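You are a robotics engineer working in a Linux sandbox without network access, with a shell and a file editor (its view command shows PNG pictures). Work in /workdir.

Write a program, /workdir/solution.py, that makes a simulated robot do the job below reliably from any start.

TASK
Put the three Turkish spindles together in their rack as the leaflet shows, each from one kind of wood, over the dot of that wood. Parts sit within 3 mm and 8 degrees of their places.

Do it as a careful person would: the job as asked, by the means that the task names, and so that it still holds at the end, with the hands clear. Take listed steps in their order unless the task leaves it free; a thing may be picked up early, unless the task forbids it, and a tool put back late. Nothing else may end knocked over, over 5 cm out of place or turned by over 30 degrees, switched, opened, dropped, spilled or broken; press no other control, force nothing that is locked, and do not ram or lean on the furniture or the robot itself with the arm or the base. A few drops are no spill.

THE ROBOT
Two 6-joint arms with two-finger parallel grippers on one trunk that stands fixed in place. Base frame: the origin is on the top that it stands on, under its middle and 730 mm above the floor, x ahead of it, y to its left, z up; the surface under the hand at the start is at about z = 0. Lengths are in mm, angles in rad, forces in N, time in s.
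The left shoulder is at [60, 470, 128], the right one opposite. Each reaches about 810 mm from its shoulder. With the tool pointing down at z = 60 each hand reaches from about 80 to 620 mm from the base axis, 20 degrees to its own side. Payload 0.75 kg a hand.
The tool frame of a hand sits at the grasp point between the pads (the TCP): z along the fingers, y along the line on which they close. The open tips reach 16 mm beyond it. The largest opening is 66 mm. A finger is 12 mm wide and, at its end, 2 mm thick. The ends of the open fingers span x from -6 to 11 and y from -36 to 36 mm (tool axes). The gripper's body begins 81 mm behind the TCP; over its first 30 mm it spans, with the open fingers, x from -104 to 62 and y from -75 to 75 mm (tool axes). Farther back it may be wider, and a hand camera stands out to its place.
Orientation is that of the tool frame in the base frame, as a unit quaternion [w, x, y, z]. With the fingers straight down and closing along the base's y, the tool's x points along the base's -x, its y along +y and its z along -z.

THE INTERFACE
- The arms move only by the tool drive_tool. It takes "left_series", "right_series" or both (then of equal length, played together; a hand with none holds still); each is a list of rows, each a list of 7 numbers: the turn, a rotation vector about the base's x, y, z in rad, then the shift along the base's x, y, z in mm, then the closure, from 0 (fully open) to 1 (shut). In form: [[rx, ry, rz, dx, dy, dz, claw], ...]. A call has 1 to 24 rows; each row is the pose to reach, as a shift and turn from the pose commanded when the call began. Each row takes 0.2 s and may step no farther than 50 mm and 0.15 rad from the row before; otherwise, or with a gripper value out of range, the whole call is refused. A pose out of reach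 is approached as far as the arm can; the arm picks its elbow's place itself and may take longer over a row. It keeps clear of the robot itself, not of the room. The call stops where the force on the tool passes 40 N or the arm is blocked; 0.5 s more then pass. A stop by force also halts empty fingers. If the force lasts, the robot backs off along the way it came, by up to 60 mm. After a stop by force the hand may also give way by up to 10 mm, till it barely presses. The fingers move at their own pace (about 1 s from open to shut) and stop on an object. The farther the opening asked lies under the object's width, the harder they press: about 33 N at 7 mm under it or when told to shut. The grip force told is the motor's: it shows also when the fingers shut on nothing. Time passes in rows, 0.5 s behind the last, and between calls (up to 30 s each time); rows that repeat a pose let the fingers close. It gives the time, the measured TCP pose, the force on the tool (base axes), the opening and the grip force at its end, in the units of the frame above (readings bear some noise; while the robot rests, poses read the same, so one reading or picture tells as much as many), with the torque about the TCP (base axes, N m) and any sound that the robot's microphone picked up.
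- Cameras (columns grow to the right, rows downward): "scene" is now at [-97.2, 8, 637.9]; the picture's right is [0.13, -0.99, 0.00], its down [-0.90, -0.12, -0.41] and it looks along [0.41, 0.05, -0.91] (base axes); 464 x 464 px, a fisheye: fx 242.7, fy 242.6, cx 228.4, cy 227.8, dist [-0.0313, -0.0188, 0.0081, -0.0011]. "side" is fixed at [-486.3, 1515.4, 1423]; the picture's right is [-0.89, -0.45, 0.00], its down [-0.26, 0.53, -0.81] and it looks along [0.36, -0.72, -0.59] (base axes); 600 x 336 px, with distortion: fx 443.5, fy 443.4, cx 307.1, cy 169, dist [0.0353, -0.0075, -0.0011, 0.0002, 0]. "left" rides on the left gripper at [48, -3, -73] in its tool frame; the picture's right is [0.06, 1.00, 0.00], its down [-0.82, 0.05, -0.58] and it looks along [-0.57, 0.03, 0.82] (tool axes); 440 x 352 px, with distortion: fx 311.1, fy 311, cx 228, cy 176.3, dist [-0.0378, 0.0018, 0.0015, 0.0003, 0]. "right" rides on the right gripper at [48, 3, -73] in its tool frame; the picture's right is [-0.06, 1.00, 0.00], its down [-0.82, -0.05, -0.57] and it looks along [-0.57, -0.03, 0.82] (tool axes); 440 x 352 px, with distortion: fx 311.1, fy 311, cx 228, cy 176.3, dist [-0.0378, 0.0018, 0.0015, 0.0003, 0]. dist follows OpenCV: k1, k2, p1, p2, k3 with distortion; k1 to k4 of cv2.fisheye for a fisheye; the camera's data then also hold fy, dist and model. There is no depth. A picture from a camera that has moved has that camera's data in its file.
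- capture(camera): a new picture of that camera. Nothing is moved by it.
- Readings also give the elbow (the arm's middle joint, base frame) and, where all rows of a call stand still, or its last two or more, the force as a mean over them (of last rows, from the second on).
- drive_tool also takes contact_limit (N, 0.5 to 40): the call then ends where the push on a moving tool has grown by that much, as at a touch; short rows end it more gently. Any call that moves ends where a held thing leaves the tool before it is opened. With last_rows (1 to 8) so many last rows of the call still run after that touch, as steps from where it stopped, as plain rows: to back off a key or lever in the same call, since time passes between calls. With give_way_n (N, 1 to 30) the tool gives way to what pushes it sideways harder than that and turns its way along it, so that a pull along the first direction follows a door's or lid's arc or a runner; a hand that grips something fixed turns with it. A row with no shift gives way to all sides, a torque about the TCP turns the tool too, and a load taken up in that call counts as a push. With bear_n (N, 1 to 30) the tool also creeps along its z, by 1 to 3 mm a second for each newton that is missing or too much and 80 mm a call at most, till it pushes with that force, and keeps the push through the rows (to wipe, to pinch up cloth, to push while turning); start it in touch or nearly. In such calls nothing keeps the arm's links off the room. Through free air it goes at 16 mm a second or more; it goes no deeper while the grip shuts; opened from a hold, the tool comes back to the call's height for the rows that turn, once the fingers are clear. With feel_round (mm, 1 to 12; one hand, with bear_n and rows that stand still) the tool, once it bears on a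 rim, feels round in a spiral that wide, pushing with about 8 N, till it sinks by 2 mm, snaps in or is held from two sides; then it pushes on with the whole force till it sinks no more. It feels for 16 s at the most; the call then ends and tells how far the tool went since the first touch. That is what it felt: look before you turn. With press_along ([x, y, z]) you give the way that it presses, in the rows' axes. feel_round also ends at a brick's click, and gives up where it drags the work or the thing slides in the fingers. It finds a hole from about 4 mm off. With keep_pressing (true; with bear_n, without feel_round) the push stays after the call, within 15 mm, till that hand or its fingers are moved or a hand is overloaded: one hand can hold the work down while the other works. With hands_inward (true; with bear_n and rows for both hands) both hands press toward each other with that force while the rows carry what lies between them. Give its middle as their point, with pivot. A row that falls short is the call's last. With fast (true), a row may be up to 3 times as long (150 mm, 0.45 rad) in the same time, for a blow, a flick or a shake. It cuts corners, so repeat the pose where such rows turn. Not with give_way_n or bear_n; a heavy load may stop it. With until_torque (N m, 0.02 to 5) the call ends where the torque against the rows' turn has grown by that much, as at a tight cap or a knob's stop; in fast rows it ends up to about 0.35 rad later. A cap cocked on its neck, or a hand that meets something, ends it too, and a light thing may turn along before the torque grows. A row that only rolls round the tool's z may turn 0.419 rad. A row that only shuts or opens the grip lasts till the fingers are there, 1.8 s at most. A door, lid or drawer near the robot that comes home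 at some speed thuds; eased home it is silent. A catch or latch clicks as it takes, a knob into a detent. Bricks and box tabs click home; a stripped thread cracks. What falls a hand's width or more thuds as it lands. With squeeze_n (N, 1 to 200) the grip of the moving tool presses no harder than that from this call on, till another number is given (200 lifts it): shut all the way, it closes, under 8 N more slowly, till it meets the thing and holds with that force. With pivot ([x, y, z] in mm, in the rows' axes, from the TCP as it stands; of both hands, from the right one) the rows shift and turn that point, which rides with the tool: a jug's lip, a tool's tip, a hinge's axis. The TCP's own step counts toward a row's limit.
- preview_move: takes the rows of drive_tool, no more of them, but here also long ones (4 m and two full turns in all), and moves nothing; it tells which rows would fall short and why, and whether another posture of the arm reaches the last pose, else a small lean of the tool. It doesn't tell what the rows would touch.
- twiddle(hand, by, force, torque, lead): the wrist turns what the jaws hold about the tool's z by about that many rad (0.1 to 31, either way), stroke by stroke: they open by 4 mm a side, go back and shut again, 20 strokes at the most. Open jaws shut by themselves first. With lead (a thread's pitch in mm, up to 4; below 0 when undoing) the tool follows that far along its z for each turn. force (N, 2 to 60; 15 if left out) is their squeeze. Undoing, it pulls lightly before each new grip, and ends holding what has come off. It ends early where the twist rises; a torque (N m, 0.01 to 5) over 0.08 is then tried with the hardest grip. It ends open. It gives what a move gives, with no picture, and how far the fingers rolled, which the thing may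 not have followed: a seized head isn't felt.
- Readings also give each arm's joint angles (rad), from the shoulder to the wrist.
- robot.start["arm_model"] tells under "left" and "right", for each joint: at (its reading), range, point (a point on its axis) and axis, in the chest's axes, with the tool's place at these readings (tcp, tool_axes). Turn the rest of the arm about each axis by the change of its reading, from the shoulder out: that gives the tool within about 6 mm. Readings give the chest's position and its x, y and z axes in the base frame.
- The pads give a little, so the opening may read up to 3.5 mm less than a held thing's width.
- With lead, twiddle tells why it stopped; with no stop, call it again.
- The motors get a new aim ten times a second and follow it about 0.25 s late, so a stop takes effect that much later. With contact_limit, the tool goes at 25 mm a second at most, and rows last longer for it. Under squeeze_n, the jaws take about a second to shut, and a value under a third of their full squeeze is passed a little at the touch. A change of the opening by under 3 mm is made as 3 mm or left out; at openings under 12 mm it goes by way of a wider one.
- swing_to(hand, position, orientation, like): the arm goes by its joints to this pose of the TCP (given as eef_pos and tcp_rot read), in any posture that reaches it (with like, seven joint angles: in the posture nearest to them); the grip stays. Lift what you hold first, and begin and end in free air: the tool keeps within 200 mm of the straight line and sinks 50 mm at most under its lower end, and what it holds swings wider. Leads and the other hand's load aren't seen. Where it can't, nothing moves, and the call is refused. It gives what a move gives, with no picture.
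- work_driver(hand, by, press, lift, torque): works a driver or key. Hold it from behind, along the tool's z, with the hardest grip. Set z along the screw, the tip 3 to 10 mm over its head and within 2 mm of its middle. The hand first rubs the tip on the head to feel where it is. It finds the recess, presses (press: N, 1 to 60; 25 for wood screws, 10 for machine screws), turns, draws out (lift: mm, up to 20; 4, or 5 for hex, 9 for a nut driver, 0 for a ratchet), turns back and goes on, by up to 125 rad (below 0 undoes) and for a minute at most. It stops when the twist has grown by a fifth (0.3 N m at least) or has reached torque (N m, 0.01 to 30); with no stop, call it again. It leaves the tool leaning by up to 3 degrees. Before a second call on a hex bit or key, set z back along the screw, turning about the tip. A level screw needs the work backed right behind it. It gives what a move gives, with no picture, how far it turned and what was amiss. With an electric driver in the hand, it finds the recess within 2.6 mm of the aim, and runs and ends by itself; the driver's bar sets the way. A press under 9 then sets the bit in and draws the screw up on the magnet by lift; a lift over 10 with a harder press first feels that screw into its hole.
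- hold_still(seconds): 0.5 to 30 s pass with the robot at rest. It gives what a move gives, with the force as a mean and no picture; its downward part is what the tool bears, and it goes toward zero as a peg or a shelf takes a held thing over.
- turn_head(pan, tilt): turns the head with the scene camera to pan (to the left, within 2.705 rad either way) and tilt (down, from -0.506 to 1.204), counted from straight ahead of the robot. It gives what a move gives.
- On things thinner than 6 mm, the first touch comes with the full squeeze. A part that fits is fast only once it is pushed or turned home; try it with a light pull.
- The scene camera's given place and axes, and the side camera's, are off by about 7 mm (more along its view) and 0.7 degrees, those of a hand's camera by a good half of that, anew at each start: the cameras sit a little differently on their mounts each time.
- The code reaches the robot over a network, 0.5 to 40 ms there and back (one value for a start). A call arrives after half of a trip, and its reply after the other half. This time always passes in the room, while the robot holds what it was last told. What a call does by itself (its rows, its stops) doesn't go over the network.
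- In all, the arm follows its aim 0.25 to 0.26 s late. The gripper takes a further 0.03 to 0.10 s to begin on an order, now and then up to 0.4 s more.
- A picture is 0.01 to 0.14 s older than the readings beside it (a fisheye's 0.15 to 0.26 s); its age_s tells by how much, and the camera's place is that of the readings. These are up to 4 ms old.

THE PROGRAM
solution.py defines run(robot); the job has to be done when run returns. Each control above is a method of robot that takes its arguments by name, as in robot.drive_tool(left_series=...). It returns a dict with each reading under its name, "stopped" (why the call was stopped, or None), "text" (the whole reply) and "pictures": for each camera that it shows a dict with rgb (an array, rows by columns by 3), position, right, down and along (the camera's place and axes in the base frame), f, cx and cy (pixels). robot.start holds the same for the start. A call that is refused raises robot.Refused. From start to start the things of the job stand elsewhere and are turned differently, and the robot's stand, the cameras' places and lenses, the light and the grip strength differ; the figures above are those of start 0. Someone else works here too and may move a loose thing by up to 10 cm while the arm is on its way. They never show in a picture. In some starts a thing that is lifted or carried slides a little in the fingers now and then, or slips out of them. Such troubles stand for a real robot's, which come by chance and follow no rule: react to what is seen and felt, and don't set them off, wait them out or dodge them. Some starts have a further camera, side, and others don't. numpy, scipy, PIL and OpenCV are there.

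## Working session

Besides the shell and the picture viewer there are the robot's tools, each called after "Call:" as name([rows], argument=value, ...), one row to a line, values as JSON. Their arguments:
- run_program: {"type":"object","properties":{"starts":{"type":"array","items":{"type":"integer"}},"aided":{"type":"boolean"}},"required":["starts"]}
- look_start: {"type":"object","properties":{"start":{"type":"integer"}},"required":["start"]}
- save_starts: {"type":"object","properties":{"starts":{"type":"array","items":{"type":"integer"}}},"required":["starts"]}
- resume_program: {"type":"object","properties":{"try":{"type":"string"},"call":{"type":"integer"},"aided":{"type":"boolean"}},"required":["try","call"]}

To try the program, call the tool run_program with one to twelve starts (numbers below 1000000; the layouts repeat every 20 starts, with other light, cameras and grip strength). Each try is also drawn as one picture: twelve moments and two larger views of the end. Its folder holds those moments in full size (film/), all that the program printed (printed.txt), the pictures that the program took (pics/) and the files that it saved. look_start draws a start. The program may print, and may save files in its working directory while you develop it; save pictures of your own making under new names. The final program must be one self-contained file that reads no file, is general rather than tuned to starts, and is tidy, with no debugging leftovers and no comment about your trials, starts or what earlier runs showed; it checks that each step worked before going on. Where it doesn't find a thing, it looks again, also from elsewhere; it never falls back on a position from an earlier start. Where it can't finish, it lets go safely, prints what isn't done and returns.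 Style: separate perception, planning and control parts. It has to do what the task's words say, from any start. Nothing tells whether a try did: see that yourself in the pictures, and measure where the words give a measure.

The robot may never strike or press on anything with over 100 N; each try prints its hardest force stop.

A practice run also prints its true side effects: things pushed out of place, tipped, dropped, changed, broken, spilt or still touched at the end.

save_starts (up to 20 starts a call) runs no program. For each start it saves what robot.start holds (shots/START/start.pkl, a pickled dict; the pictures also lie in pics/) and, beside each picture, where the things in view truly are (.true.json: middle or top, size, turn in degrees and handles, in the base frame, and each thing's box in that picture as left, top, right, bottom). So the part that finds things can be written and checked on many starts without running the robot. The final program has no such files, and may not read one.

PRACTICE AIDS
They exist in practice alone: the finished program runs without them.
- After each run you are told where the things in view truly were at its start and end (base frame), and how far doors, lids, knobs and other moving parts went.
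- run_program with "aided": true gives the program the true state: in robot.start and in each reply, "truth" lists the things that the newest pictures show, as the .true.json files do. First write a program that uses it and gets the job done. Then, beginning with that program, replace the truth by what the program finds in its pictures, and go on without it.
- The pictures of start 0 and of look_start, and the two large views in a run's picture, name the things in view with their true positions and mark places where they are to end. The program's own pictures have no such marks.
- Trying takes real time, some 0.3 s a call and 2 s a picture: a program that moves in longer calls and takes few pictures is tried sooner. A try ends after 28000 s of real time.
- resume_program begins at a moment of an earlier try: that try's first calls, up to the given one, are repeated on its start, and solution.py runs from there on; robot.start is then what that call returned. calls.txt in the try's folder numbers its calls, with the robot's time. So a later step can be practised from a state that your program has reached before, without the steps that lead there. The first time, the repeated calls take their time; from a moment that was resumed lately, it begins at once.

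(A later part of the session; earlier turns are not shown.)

View /workdir/w/m0.png

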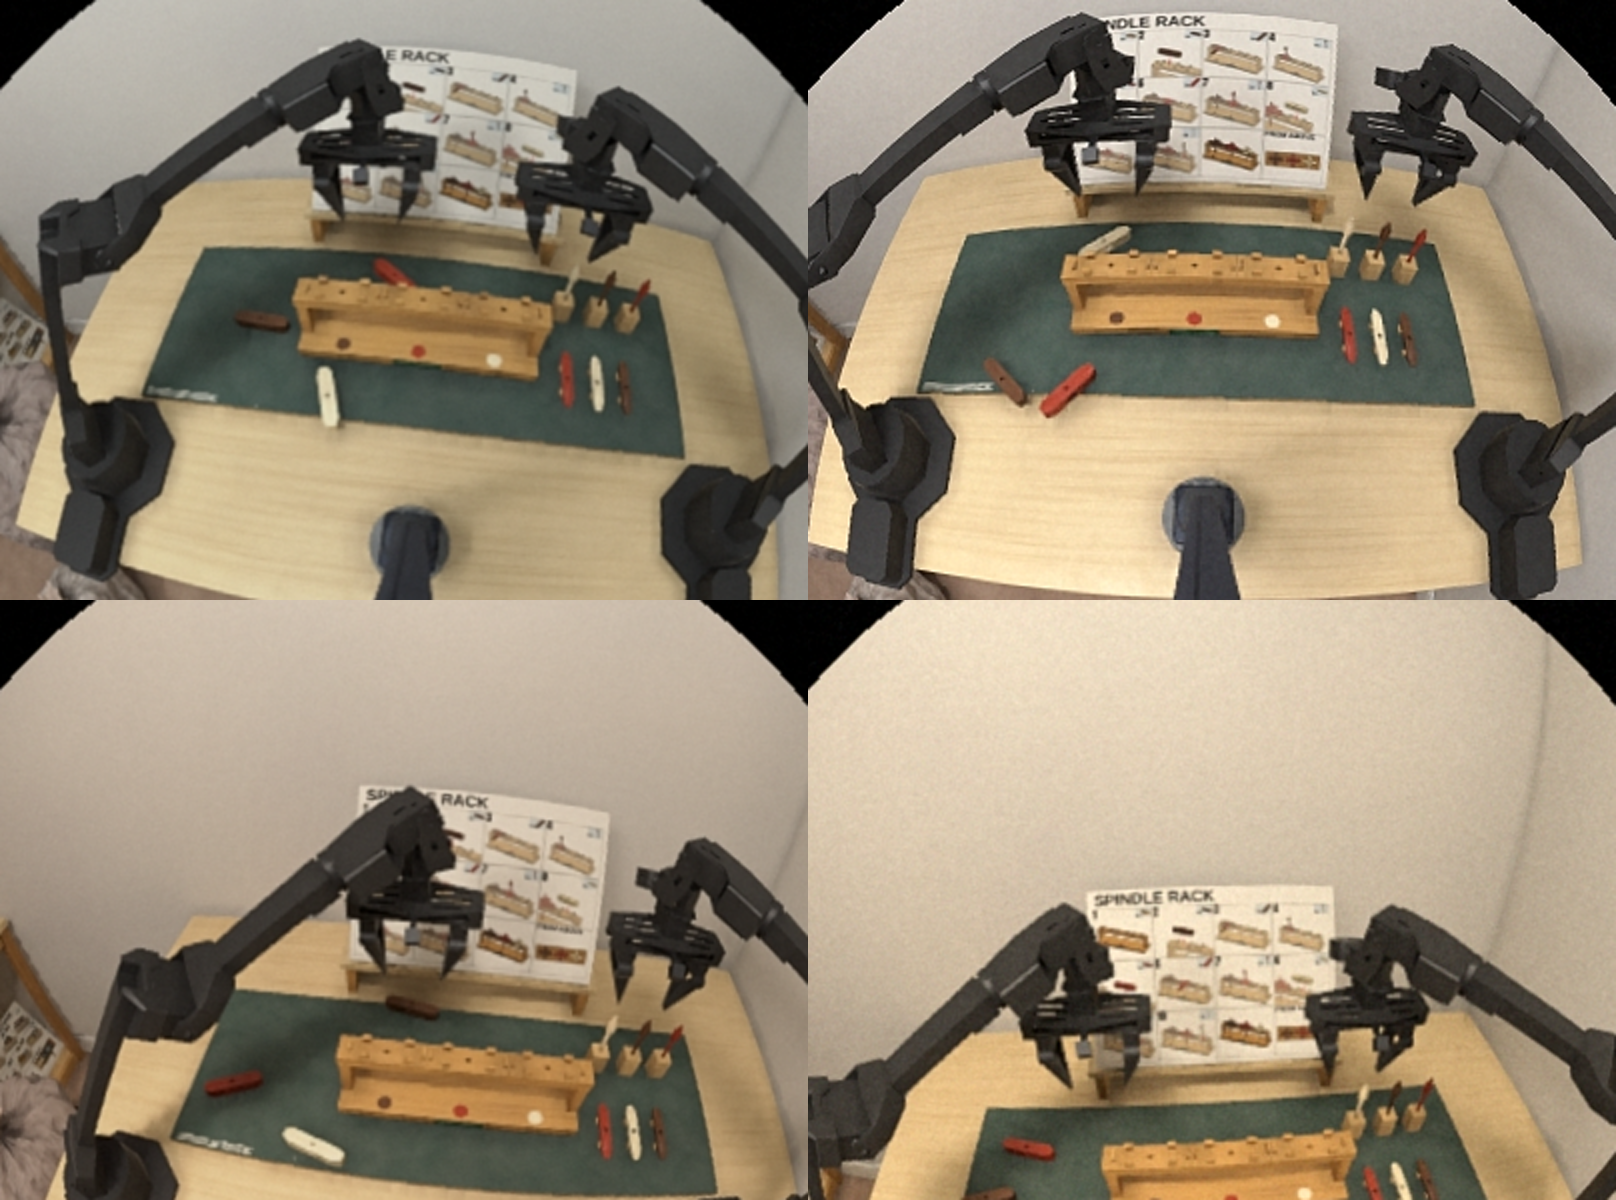

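View /workdir/w/m1.png

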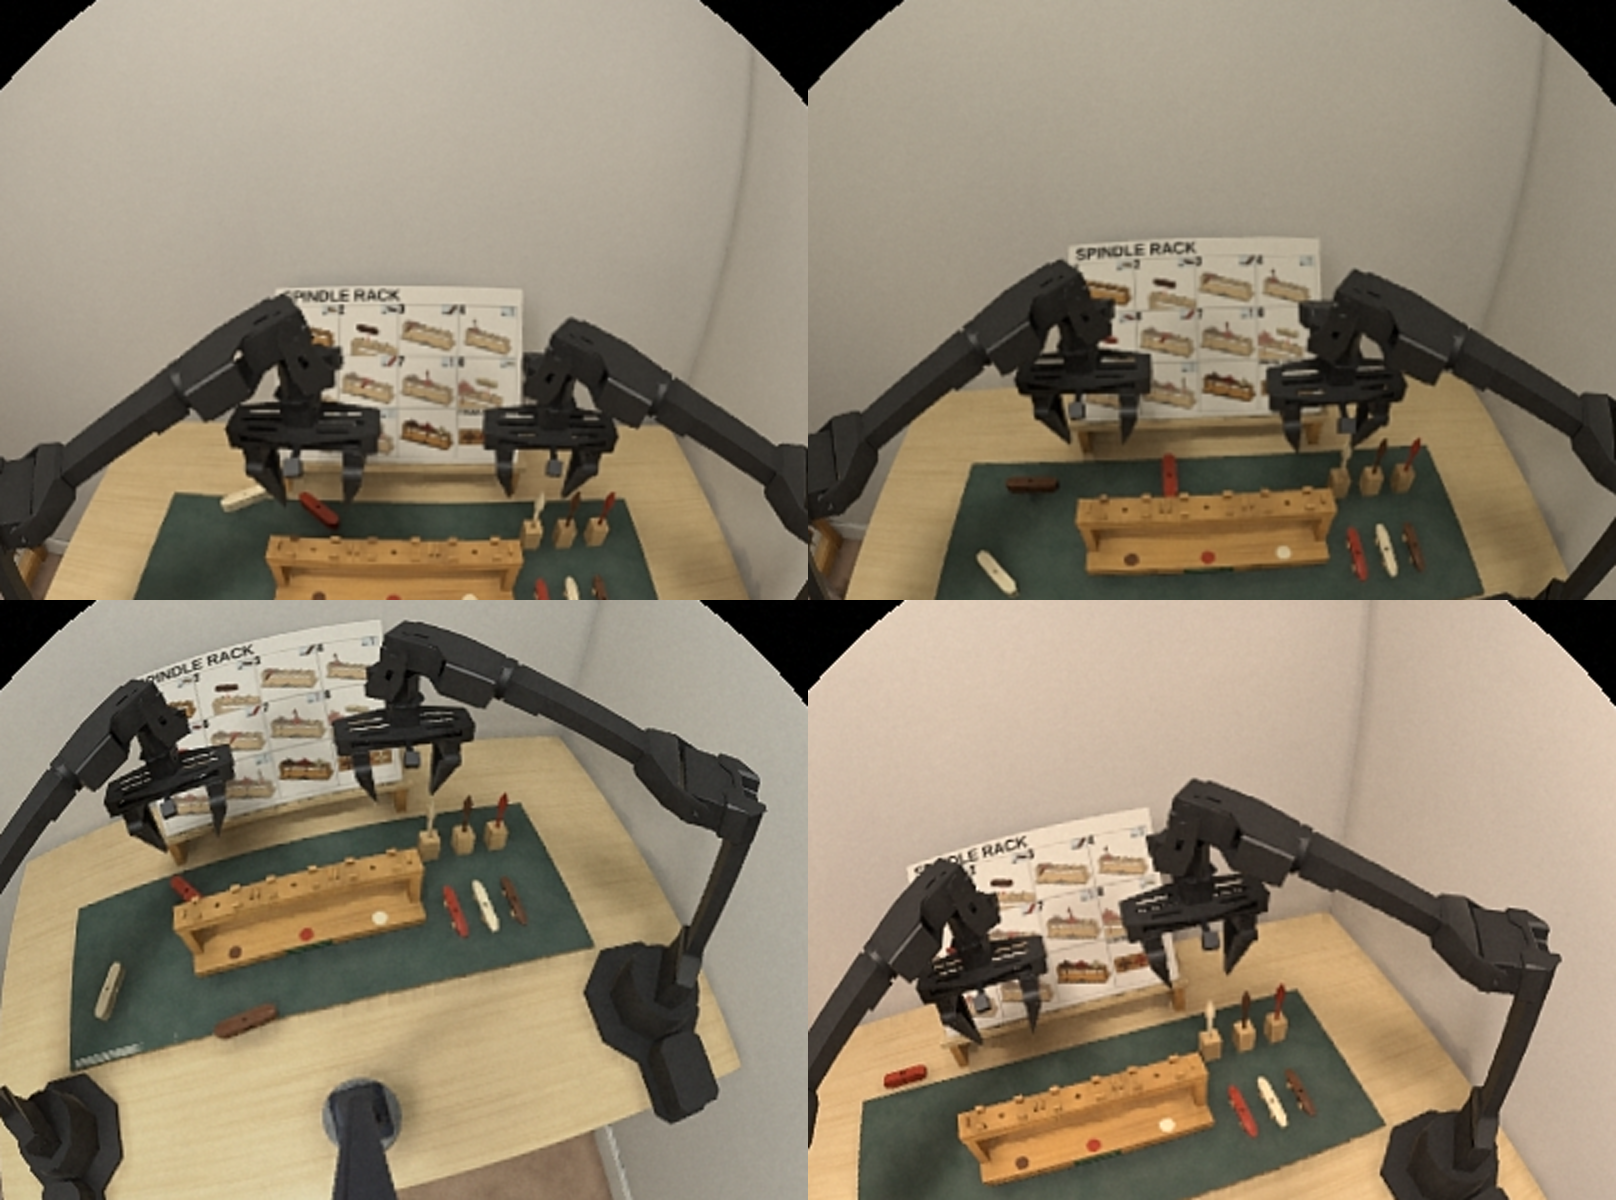

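View /workdir/w/m2.png

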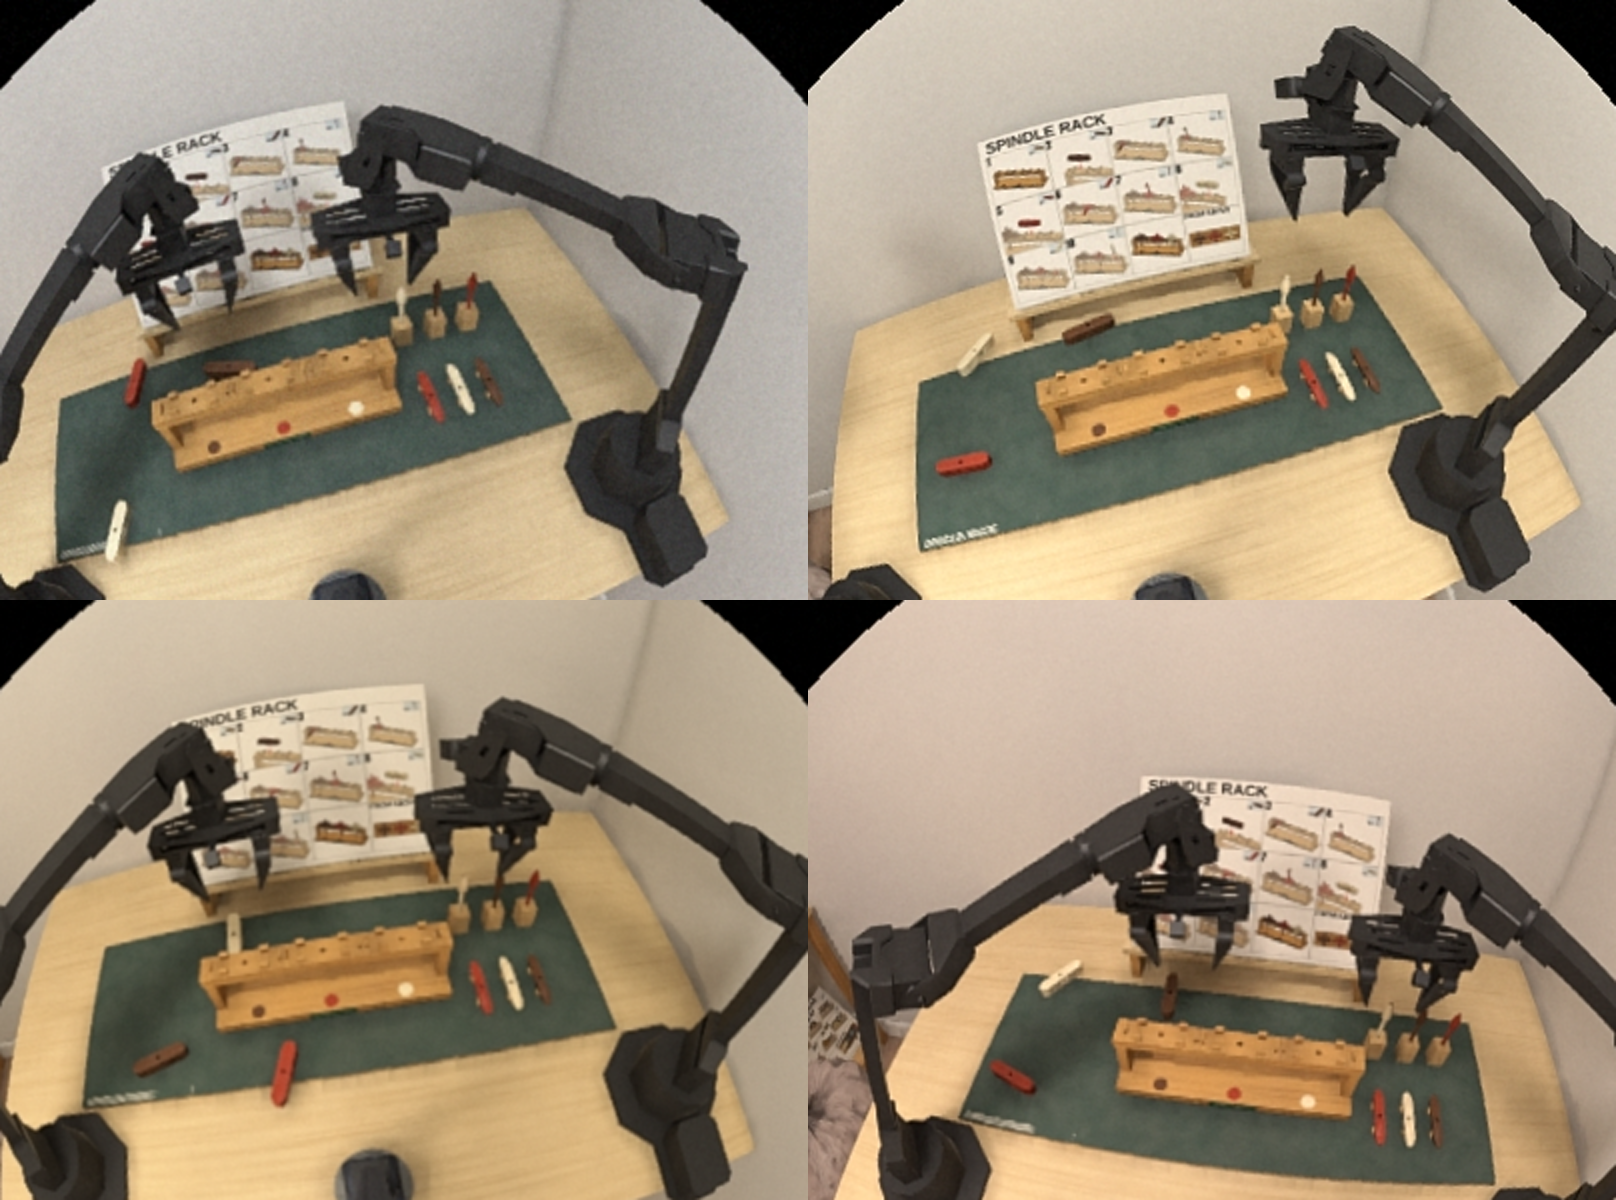

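Call:
look_start(start=4)

```text
time_s: 0.0
left_eef_pos: [272.4, 100.5, 284.1]
left_tcp_rot: [-0.003, 0.0, 1.0, 0.005]
left_ft_force: [0.1, 0.1, -0.3]
left_moment: [-0.07, -0.04, -0.01]
left_width: 66.0
left_finger_force: 0.0
left_joint angles: [1.049, 0.281, 0.0, 1.004, 0.0, 1.868, 1.047]
left_elbow: [130.0, 347.9, 400.0]
right_eef_pos: [316.6, -158.9, 250.0]
right_tcp_rot: [-0.004, -0.001, 1.0, -0.004]
right_ft_force: [0.5, 0.4, 0.5]
right_moment: [-0.04, 0.02, 0.01]
right_width: 66.0
right_finger_force: 0.0
right_joint angles: [0.881, 0.164, 0.0, 1.288, 0.0, 1.702, 0.88]
right_elbow: [129.1, -387.0, 414.0]
chest position: [-0.1, 0.1, 128.0]
chest axes: [[1.0, -0.0002, 0.0], [0.0002, 1.0, 0.0], [0.0, 0.0, 1.0]]
head pan, tilt: [0.026, 0.674]
pictures: runs/002_start4/pics/000_scene.png, runs/002_start4/pics/000_right.png, runs/002_start4/pics/000_left.png, runs/002_start4/pics/000_side.png
```

```bash
cd /workdir; cat > w/base.py <<'E'
import numpy as np, pickle, math
from scipy.spatial.transform import Rotation as Rot
DOWN=np.diag([-1.,1,-1])
def q2R(q): return Rot.from_quat([q[1],q[2],q[3],q[0]]).as_matrix()
def rv(v): return Rot.from_rotvec(v).as_matrix()
def Rz(a): return rv([0,0,a])
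def Ry(a): return rv([0,a,0])
def Rx(a): return rv([a,0,0])
LOG=[]
class Arm:
    def __init__(s,robot,side):
        s.r=robot; s.side=side; s.last=robot.start
        s.cp,s.cR=s.pose(); s.claw=0.
    def pose(s):
        return np.array(s.last[s.side+'_eef_pos'],float), q2R(s.last[s.side+'_tcp_rot'])
    def go(s,p,R=None,claw=None,step=40,hold=1,**kw):
        p=np.array(p,float); R=s.cR if R is None else R
        claw=s.claw if claw is None else claw
        while True:
            d=p-s.cp; w=Rot.from_matrix(R@s.cR.T).as_rotvec()
            n=max(1,int(math.ceil(max(np.linalg.norm(d)/step,np.linalg.norm(w)/0.14))))
            m=min(n,24-hold)
            rows=[[*map(float,w*k/n),*map(float,d*k/n),float(claw)] for k in range(1,m+1)]
            if m==n: rows+= [rows[-1]]*hold
            s.last=s.r.drive_tool(**{s.side+'_series':rows},**kw)
            s.cp=s.cp+d*m/n; s.cR=rv(w*m/n)@s.cR; s.claw=claw
            LOG.append(('move',s.side,s.cp.copy(),s.cR.copy(),{k:v for k,v in s.last.items() if k!='pictures'}))
            if s.last['stopped']: print('STOP',s.last['stopped'])
            if m==n or s.last['stopped']: break
        return s.last
    def pic(s,cam=None,tag=''):
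        r=s.r.capture(camera=cam or s.side)
        LOG.append(('pic',cam or s.side,tag,r))
        return r
def dump(): pickle.dump(LOG,open('log.pkl','wb'))
E
cat w/base.py > solution.py; cat >> solution.py <<'E'
def run(robot):
    L=Arm(robot,'left'); Rr=Arm(robot,'right')
    r=Rr.go([300,-400,300],DOWN)
    print(r['text']); print(r.keys(), r['pictures'].keys())
    n=np.array([-0.81,0,0.59]); up=np.array([0.59,0,0.81])
    R=Ry(-0.33)@DOWN
    for u in (90,0,-90):
        for y in (170,70,-30,-110):
            c=np.array([621,y,213])+up*u+n*150
            p=c-R@np.array([48,-3,-73])
            L.go(p,R); r=L.pic(tag='leaf'); print(p.round(),r['left_eef_pos'])
    print(r['text'])
    L.go([330,130,260],DOWN)
    for y in (130,20,-60):
        L.go([310,y,190],DOWN); L.pic(tag='rack')
    L.go([310,130,190],Rz(-1.5)@DOWN); L.pic(tag='rack')
    L.go([310,130,160],Rz(-1.5)@DOWN); L.pic(tag='rack')
    L.go([300,300,260],DOWN)
    L.go([320,277,80],Rz(-1.5)@DOWN); L.pic(tag='thick')
    L.go([320,277,60],Rz(-0.5)@DOWN); L.pic(tag='thick')
    L.go([320,350,250],DOWN)
    Rr.go([260,-280,250],DOWN);Rr.pic()
    Rr.go([260,-280,110],DOWN);Rr.pic()
    Rr.go([260,-310,70],DOWN);Rr.pic()
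    Rr.go([260,-310,170],DOWN)
    Rr.go([390,-280,180],DOWN);Rr.pic()
    Rr.go([340,-280,150],Ry(-0.5)@DOWN);Rr.pic()
    Rr.go([275,-340,200],Rz(1.5)@DOWN)
    Rr.go([275,-340,70],Rz(1.5)@DOWN);Rr.pic()
    Rr.go([275,-340,250],Rz(1.5)@DOWN)
    dump()
E
```

```text
(no output)
```

Call:
run_program(starts=[0], aided=true)

```text
start 0: the program crashed; ended at 3 s after 3 calls; force stops 0; side effects: none; picture: runs/003_start0/film.png
truly, at the start (base frame, mm): walnut thick arm middle [320.0, 277.0, 19.0], turned 84.0 degrees; walnut thin arm middle [275.0, -310.0, 19.0], turned -90.0 degrees; walnut shaft middle [406.0, -264.0, 72.0], turned -90.0 degrees; padauk thick arm middle [431.0, 74.0, 19.0], turned -131.0 degrees; padauk thin arm middle [275.0, -210.0, 19.0], turned -90.0 degrees; padauk shaft middle [404.0, -324.0, 72.0], turned -90.0 degrees; maple thick arm middle [195.0, 140.0, 19.0], turned 18.0 degrees; maple thin arm middle [275.0, -260.0, 19.0], turned -90.0 degrees; maple shaft middle [406.0, -204.0, 72.0], turned -90.0 degrees; spindle rack middle [315.0, 20.0, 68.0], turned -90.0 degrees; spindle rack kit board middle [335.0, 20.0, 27.0], turned -90.0 degrees; spindle rack leaflet middle [621.0, 20.0, 213.0], turned -90.0 degrees
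truly, at the end (base frame, mm): walnut thick arm middle [320.0, 277.0, 19.0], turned 84.0 degrees; walnut thin arm middle [275.0, -310.0, 19.0], turned -90.0 degrees; walnut shaft middle [406.0, -264.0, 72.0], turned -90.0 degrees; padauk thick arm middle [431.0, 74.0, 19.0], turned -131.0 degrees; padauk thin arm middle [275.0, -210.0, 19.0], turned -90.0 degrees; padauk shaft middle [404.0, -324.0, 72.0], turned -90.0 degrees; maple thick arm middle [195.0, 140.0, 19.0], turned 18.0 degrees; maple thin arm middle [275.0, -260.0, 19.0], turned -90.0 degrees; maple shaft middle [406.0, -204.0, 72.0], turned -90.0 degrees; spindle rack leaflet middle [621.0, 20.0, 213.0], turned -90.0 degrees; spindle rack middle [315.0, 20.0, 68.0], turned -90.0 degrees; spindle rack kit board middle [335.0, 20.0, 27.0], turned -90.0 degrees
time_s: 2.1
left_eef_pos: [342.9, 89.5, 248.4]
left_tcp_rot: [-0.004, 0.0, 1.0, 0.006]
left_ft_force: [-6.2, 10.0, -7.9]
left_moment: [-0.29, -0.25, -0.04]
left_width: 66.0
left_finger_force: 0.1
left_joint angles: [0.932, 0.464, 0.0, 0.841, 0.0, 1.852, 0.93]
left_elbow: [172.1, 319.1, 369.9]
right_eef_pos: [303.1, -397.7, 301.6]
right_tcp_rot: [-0.003, 0.0, 1.0, 0.004]
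right_ft_force: [13.3, 5.4, 8.4]
right_moment: [0.01, -0.43, -0.06]
right_width: 66.0
right_finger_force: 0.2
right_joint angles: [0.284, -0.319, 0.0, 1.655, 0.007, 1.81, 0.286]
right_elbow: [23.9, -481.0, 431.9]
right joints allow a turn about the tool's z of: [2.618, -3.316]
chest position: [0.1, -0.1, 127.8]
chest axes: [[1.0, 0.0, 0.0], [0.0, 1.0, 0.0], [0.0, 0.0, 1.0]]
head pan, tilt: [0.127, 1.145]
dict_keys(['stopped', 'text', 'time_s', 'left_eef_pos', 'left_tcp_rot', 'left_ft_force', 'left_moment', 'left_width', 'left_finger_force', 'left_joint angles', 'left_elbow', 'right_eef_pos', 'right_tcp_rot', 'right_ft_force', 'right_moment', 'right_width', 'right_finger_force', 'right_joint angles', 'right_elbow', "right joints allow a turn about the tool's z of", 'chest position', 'chest axes', 'head pan, tilt', 'truth', 'pictures']) dict_keys([])
Traceback (most recent call last):
  File "solution.py", line 46, in run
    L.go(p,R); r=L.pic(tag='leaf'); print(p.round(),r['left_eef_pos'])
                                                    ~^^^^^^^^^^^^^^^^
KeyError: 'left_eef_pos'
```

```bash
cd /workdir; sed -i "s/print(p.round(),r\['left_eef_pos'\])/print(p.round(),L.pose()[0])/" solution.py; ls -R runs/003_start0 | head -40; cat runs/003_start0/calls.txt | cut -c1-300
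```

```text
runs/003_start0:
calls.txt
film
film.png
pics
printed.txt
solution.py

runs/003_start0/film:
00_0s.png
01_0s.png
02_0s.png
03_0s.png
04_0s.png
05_0s.png
06_3s.png
07_3s.png
08_3s.png
09_3s.png
10_3s.png
11_3s.png

runs/003_start0/pics:
000_left.json
000_left.png
000_right.json
000_right.png
000_scene.json
000_scene.png
000_side.json
000_side.png
003_left.json
003_left.png
1 2.1 s drive_tool
2 3.4 s drive_tool
3 3.4 s capture
```

Call:
run_program(starts=[0], aided=true)

```text
start 0: the program ran to its end; ended at 52 s after 57 calls; force stops 0; side effects: none; picture: runs/004_start0/film.png
truly, at the start (base frame, mm): walnut thick arm middle [320.0, 277.0, 19.0], turned 84.0 degrees; walnut thin arm middle [275.0, -310.0, 19.0], turned -90.0 degrees; walnut shaft middle [406.0, -264.0, 72.0], turned -90.0 degrees; padauk thick arm middle [431.0, 74.0, 19.0], turned -131.0 degrees; padauk thin arm middle [275.0, -210.0, 19.0], turned -90.0 degrees; padauk shaft middle [404.0, -324.0, 72.0], turned -90.0 degrees; maple thick arm middle [195.0, 140.0, 19.0], turned 18.0 degrees; maple thin arm middle [275.0, -260.0, 19.0], turned -90.0 degrees; maple shaft middle [406.0, -204.0, 72.0], turned -90.0 degrees; spindle rack middle [315.0, 20.0, 68.0], turned -90.0 degrees; spindle rack kit board middle [335.0, 20.0, 27.0], turned -90.0 degrees; spindle rack leaflet middle [621.0, 20.0, 213.0], turned -90.0 degrees
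truly, at the end (base frame, mm): walnut thick arm middle [320.0, 220.0, 19.0], turned 84.0 degrees; walnut thin arm middle [276.0, -367.0, 19.0], turned -90.0 degrees; walnut shaft middle [407.0, -323.0, 72.0], turned -90.0 degrees; padauk thick arm middle [431.0, 17.0, 19.0], turned -131.0 degrees; padauk thin arm middle [276.0, -268.0, 19.0], turned -94.0 degrees; padauk shaft middle [406.0, -383.0, 72.0], turned -90.0 degrees; maple thick arm middle [195.0, 83.0, 19.0], turned 18.0 degrees; maple thin arm middle [276.0, -317.0, 19.0], turned -90.0 degrees; maple shaft middle [406.0, -264.0, 72.0], turned -90.0 degrees; spindle rack middle [320.0, -81.0, 68.0], turned -91.0 degrees; spindle rack kit board middle [335.0, -38.0, 27.0], turned -90.0 degrees
time_s: 2.1
left_eef_pos: [342.9, 89.5, 248.4]
left_tcp_rot: [-0.004, 0.0, 1.0, 0.006]
left_ft_force: [-6.2, 10.0, -7.9]
left_moment: [-0.29, -0.25, -0.04]
left_width: 66.0
left_finger_force: 0.1
left_joint angles: [0.932, 0.464, 0.0, 0.841, 0.0, 1.852, 0.93]
left_elbow: [172.1, 319.1, 369.9]
right_eef_pos: [303.1, -397.7, 301.6]
right_tcp_rot: [-0.003, 0.0, 1.0, 0.004]
right_ft_force: [13.3, 5.4, 8.4]
right_moment: [0.01, -0.43, -0.06]
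right_width: 66.0
right_finger_force: 0.2
right_joint angles: [0.284, -0.319, 0.0, 1.655, 0.007, 1.81, 0.286]
right_elbow: [23.9, -481.0, 431.9]
right joints allow a turn about the tool's z of: [2.618, -3.316]
chest position: [0.1, -0.1, 127.8]
chest axes: [[1.0, 0.0, 0.0], [0.0, 1.0, 0.0], [0.0, 0.0, 1.0]]
head pan, tilt: [0.127, 1.145]
dict_keys(['stopped', 'text', 'time_s', 'left_eef_pos', 'left_tcp_rot', 'left_ft_force', 'left_moment', 'left_width', 'left_finger_force', 'left_joint angles', 'left_elbow', 'right_eef_pos', 'right_tcp_rot', 'right_ft_force', 'right_moment', 'right_width', 'right_finger_force', 'right_joint angles', 'right_elbow', "right joints allow a turn about the tool's z of", 'chest position', 'chest axes', 'head pan, tilt', 'truth', 'pictures']) dict_keys([])
[622. 173. 321.] [428.7 116.2 274.6]
[622.  73. 321.] [429.2 115.5 273.6]
[622. -27. 321.] [428.6 114.5 273.1]
[ 622. -107.  321.] [428.6 114.5 273.2]
[569. 173. 248.] [374.4 394.5 200. ]
[569.  73. 248.] [372.2 296.3 200.6]
[569. -27. 248.] [372.8 196.6 197.9]
[ 569. -107.  248.] [373.6 116.2 199.4]
[515. 173. 175.] [322.9 394.4 127.3]
[515.  73. 175.] [318.6 296.7 127.5]
[515. -27. 175.] [326.6 209.1 130. ]
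[ 515. -107.  175.] [329.5 131.9 130.1]
taken
```

```bash
cd /workdir; ls runs/004_start0; python3 -c "
import pickle,numpy as np
L=pickle.load(open('runs/004_start0/log.pkl','rb'))
for e in L:
    if e[0]=='move':
        r=e[4]; s=e[1]
        print(s,e[2].round(),r[s+'_eef_pos'],r[s+'_tcp_rot'],r[s+'_ft_force'],r['stopped'], r['text'].split('time_s')[0][:400], r['text'].split('head pan')[1][30:400])
    else: print('pic',e[1],e[2],list(e[3]))
"
```

```text
calls.txt
film
film.png
log.pkl
pics
printed.txt
solution.py
right [ 300. -400.  300.] [303.1, -397.7, 301.6] [-0.003, 0.0, 1.0, 0.004] [13.3, 5.4, 8.4] None  
left [622. 173. 321.] [428.7, 116.2, 274.6] [0.047, 0.002, 0.999, 0.0] [-4.0, 3.0, -0.9] None  
pic left leaf ['stopped', 'text', 'taken', 'truth', 'pictures']
left [622.  73. 321.] [429.2, 115.5, 273.6] [0.047, 0.002, 0.999, 0.0] [-2.6, 3.5, -0.2] None  
pic left leaf ['stopped', 'text', 'taken', 'truth', 'pictures']
left [622. -27. 321.] [428.6, 114.5, 273.1] [0.047, 0.003, 0.999, 0.0] [-3.2, 3.1, 0.5] None  
pic left leaf ['stopped', 'text', 'taken', 'truth', 'pictures']
left [ 622. -107.  321.] [428.6, 114.5, 273.2] [0.047, 0.003, 0.999, 0.0] [-1.5, 2.7, 1.0] None  
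pic left leaf ['stopped', 'text', 'taken', 'truth', 'pictures']
left [569. 173. 248.] [374.4, 394.5, 200.0] [0.043, 0.002, 0.999, -0.002] [13.9, -4.2, 6.3] None  
pic left leaf ['stopped', 'text', 'taken', 'truth', 'pictures']
left [569.  73. 248.] [372.2, 296.3, 200.6] [0.05, 0.002, 0.999, -0.004] [-11.4, 7.8, -8.4] None  
pic left leaf ['stopped', 'text', 'taken', 'truth', 'pictures']
left [569. -27. 248.] [372.8, 196.6, 197.9] [0.05, 0.002, 0.999, -0.002] [-11.7, 12.0, -7.9] None  
pic left leaf ['stopped', 'text', 'taken', 'truth', 'pictures']
left [ 569. -107.  248.] [373.6, 116.2, 199.4] [0.05, 0.003, 0.999, -0.001] [-13.9, 17.7, -8.6] None  
pic left leaf ['stopped', 'text', 'taken', 'truth', 'pictures']
left [515. 173. 175.] [322.9, 394.4, 127.3] [0.045, 0.002, 0.999, -0.003] [12.3, -5.7, 3.7] None  
pic left leaf ['stopped', 'text', 'taken', 'truth', 'pictures']
left [515.  73. 175.] [318.6, 296.7, 127.5] [0.051, 0.002, 0.999, -0.004] [-9.1, 8.0, -5.2] None  
pic left leaf ['stopped', 'text', 'taken', 'truth', 'pictures']
left [515. -27. 175.] [326.6, 209.1, 130.0] [0.054, -0.001, 0.998, 0.01] [-11.6, 26.0, 0.4] None  
pic left leaf ['stopped', 'text', 'taken', 'truth', 'pictures']
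left [ 515. -107.  175.] [329.5, 131.9, 130.1] [0.059, -0.005, 0.998, 0.01] [-9.3, 28.0, 1.6] None  
pic left leaf ['stopped', 'text', 'taken', 'truth', 'pictures']
left [330. 130. 260.] [139.2, 346.4, 213.9] [-0.11, -0.002, 0.994, -0.002] [6.0, -8.3, 5.8] None  
left [310. 130. 190.] [117.0, 348.9, 148.2] [-0.112, -0.001, 0.994, 0.0] [8.2, -6.2, 6.9] None  
pic left rack ['stopped', 'text', 'taken', 'truth', 'pictures']
left [310.  20. 190.] [115.1, 247.2, 143.0] [-0.111, -0.001, 0.994, 0.003] [-2.7, 11.1, -4.0] None  
pic left rack ['stopped', 'text', 'taken', 'truth', 'pictures']
left [310. -60. 190.] [115.3, 172.2, 141.2] [-0.11, -0.001, 0.994, 0.003] [-4.1, 12.8, -3.0] None  
pic left rack ['stopped', 'text', 'taken', 'truth', 'pictures']
left [310. 130. 190.] [116.8, 348.9, 146.2] [-0.086, 0.675, 0.729, 0.071] [4.9, -10.6, 3.1] None  
pic left rack ['stopped', 'text', 'taken', 'truth', 'pictures']
left [310. 130. 160.] [116.2, 350.5, 117.8] [-0.083, 0.678, 0.728, 0.069] [1.8, -0.3, 8.2] None  
pic left rack ['stopped', 'text', 'taken', 'truth', 'pictures']
left [300. 300. 260.] [104.8, 520.0, 215.3] [-0.11, 0.001, 0.994, -0.008] [-4.4, -4.5, -10.5] None  
left [320. 277.  80.] [113.2, 512.5, 153.5] [-0.108, 0.27, 0.957, 0.02] [6.0, 2.3, 8.0] None  
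pic left thick ['stopped', 'text', 'taken', 'truth', 'pictures']
left [320. 277.  60.] [113.4, 512.8, 133.5] [-0.103, -0.217, 0.97, -0.029] [-1.2, -1.8, 9.1] None  
pic left thick ['stopped', 'text', 'taken', 'truth', 'pictures']
left [320. 350. 250.] [113.3, 585.5, 315.6] [-0.097, -0.452, 0.885, -0.058] [-1.7, -6.4, -12.6] None  
right [ 260. -280.  250.] [257.2, -280.1, 259.8] [0.005, 0.0, 1.0, 0.007] [0.6, -0.1, 6.3] None  
pic right  ['stopped', 'text', 'taken', 'truth', 'pictures']
right [ 260. -280.  110.] [258.9, -279.4, 118.9] [0.005, 0.001, 1.0, 0.007] [1.9, 0.2, 7.1] None  
pic right  ['stopped', 'text', 'taken', 'truth', 'pictures']
right [ 260. -310.   70.] [258.9, -307.6, 79.3] [0.006, 0.0, 1.0, 0.007] [0.9, 2.0, 8.0] None  
pic right  ['stopped', 'text', 'taken', 'truth', 'pictures']
right [ 260. -310.  170.] [259.0, -309.3, 166.1] [-0.007, 0.0, 1.0, -0.004] [0.4, 2.1, -10.5] None  
right [ 390. -280.  180.] [387.1, -281.2, 183.6] [0.002, 0.0, 1.0, 0.002] [-14.2, -6.6, -6.2] None  
pic right  ['stopped', 'text', 'taken', 'truth', 'pictures']
right [ 340. -280.  150.] [340.9, -281.3, 149.7] [0.239, -0.003, 0.971, -0.003] [11.2, 9.7, 2.0] None  
pic right  ['stopped', 'text', 'taken', 'truth', 'pictures']
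right [ 275. -340.  200.] [272.7, -341.7, 202.9] [-0.008, -0.68, 0.733, 0.011] [-7.2, -3.7, -8.3] None  
right [ 275. -340.   70.] [273.5, -340.6, 78.1] [-0.002, -0.681, 0.732, 0.009] [0.2, 1.9, 8.1] None  
pic right  ['stopped', 'text', 'taken', 'truth', 'pictures']
right [ 275. -340.  250.] [275.5, -339.9, 252.4] [-0.016, -0.681, 0.732, 0.013] [-0.9, -1.4, -10.2] None  
```

View /workdir/runs/004_start0/film.png

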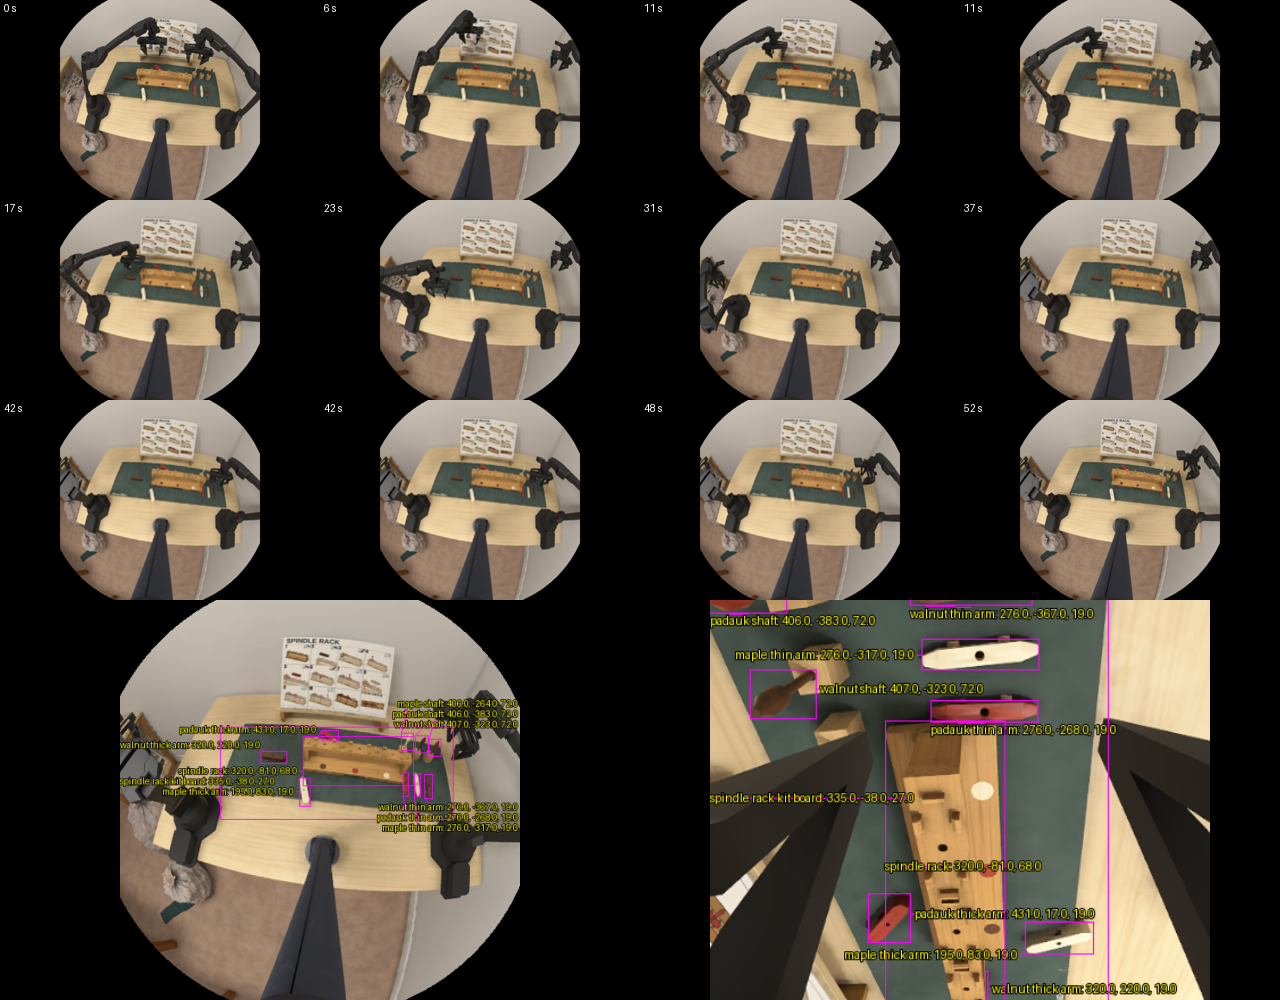

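```bash
cd /workdir; python3 -c "
import pickle,numpy as np
L=pickle.load(open('runs/004_start0/log.pkl','rb'))
print(L[1][4]['text']); print(L[2][3]['text'],L[2][3]['taken'])
"; ls runs/004_start0/pics/*.png | tr '\n' ' '
cat > w/mont.py <<'E'
import sys,cv2,numpy as np
out=sys.argv[1]; cols=int(sys.argv[2]); sc=float(sys.argv[3]); fs=sys.argv[4:]
ims=[]
for f in fs:
    rot=f.endswith('@'); f=f.rstrip('@')
    i=cv2.imread(f)
    if rot: i=np.ascontiguousarray(i[::-1,::-1])
    i=cv2.resize(i,None,fx=sc,fy=sc,interpolation=cv2.INTER_CUBIC)
    cv2.putText(i,f.split('/')[-1][:-4],(3,14),0,0.5,(0,255,255),1); ims.append(i)
H=max(i.shape[0] for i in ims); W=max(i.shape[1] for i in ims)
rows=(len(ims)+cols-1)//cols
M=np.zeros((rows*H,cols*W,3),np.uint8)
for k,i in enumerate(ims): M[k//cols*H:k//cols*H+i.shape[0],k%cols*W:k%cols*W+i.shape[1]]=i
cv2.imwrite(out,M)
E
python3 w/mont.py w/a.png 4 1 $(ls runs/004_start0/pics/*left.png | sed -n 2,17p | sed 's/$/@/'); python3 w/mont.py w/b.png 3 1.3 $(ls runs/004_start0/pics/*right.png | sed -n 2,17p | sed 's/$/@/')
```

```text
time_s: 3.4
left_eef_pos: [428.7, 116.2, 274.6]
left_tcp_rot: [0.047, 0.002, 0.999, 0.0]
left_ft_force: [-4.0, 3.0, -0.9]
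left_moment: [-0.3, -0.21, -0.06]
left_width: 66.0
left_finger_force: 0.1
left_joint angles: [0.791, 0.756, 0.0, 0.22, -0.077, 2.098, 0.745]
left_elbow: [235.1, 293.0, 305.0]
left hand out of reach, approached as far as the arm can: row 3 (row 3: the arm is stretched; short by 19.0 mm and 0.017 rad)
right_eef_pos: [302.8, -397.9, 301.4]
right_tcp_rot: [-0.003, 0.001, 1.0, 0.004]
right_ft_force: [11.8, 4.9, 6.0]
right_moment: [0.03, -0.4, -0.09]
right_width: 66.0
right_finger_force: 0.1
right_joint angles: [0.283, -0.319, 0.0, 1.656, 0.009, 1.81, 0.286]
right_elbow: [23.9, -481.0, 431.9]
left joints allow a turn about the tool's z of: [3.665, -2.269]
chest position: [0.1, -0.1, 127.8]
chest axes: [[1.0, 0.0, 0.0], [0.0, 1.0, 0.0], [0.0, 0.0, 1.0]]
head pan, tilt: [0.127, 1.145]
taken 
runs/004_start0/pics/000_left.png runs/004_start0/pics/000_right.png runs/004_start0/pics/000_scene.png runs/004_start0/pics/000_side.png runs/004_start0/pics/003_left.png runs/004_start0/pics/005_left.png runs/004_start0/pics/007_left.png runs/004_start0/pics/010_left.png runs/004_start0/pics/012_left.png runs/004_start0/pics/014_left.png runs/004_start0/pics/017_left.png runs/004_start0/pics/019_left.png runs/004_start0/pics/021_left.png runs/004_start0/pics/023_left.png runs/004_start0/pics/026_left.png runs/004_start0/pics/028_left.png runs/004_start0/pics/031_left.png runs/004_start0/pics/034_left.png runs/004_start0/pics/036_left.png runs/004_start0/pics/038_left.png runs/004_start0/pics/040_left.png runs/004_start0/pics/044_left.png runs/004_start0/pics/046_left.png runs/004_start0/pics/050_right.png runs/004_start0/pics/052_right.png runs/004_start0/pics/054_right.png runs/004_start0/pics/058_right.png runs/004_start0/pics/060_right.png runs/004_start0/pics/064_right.png 
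```

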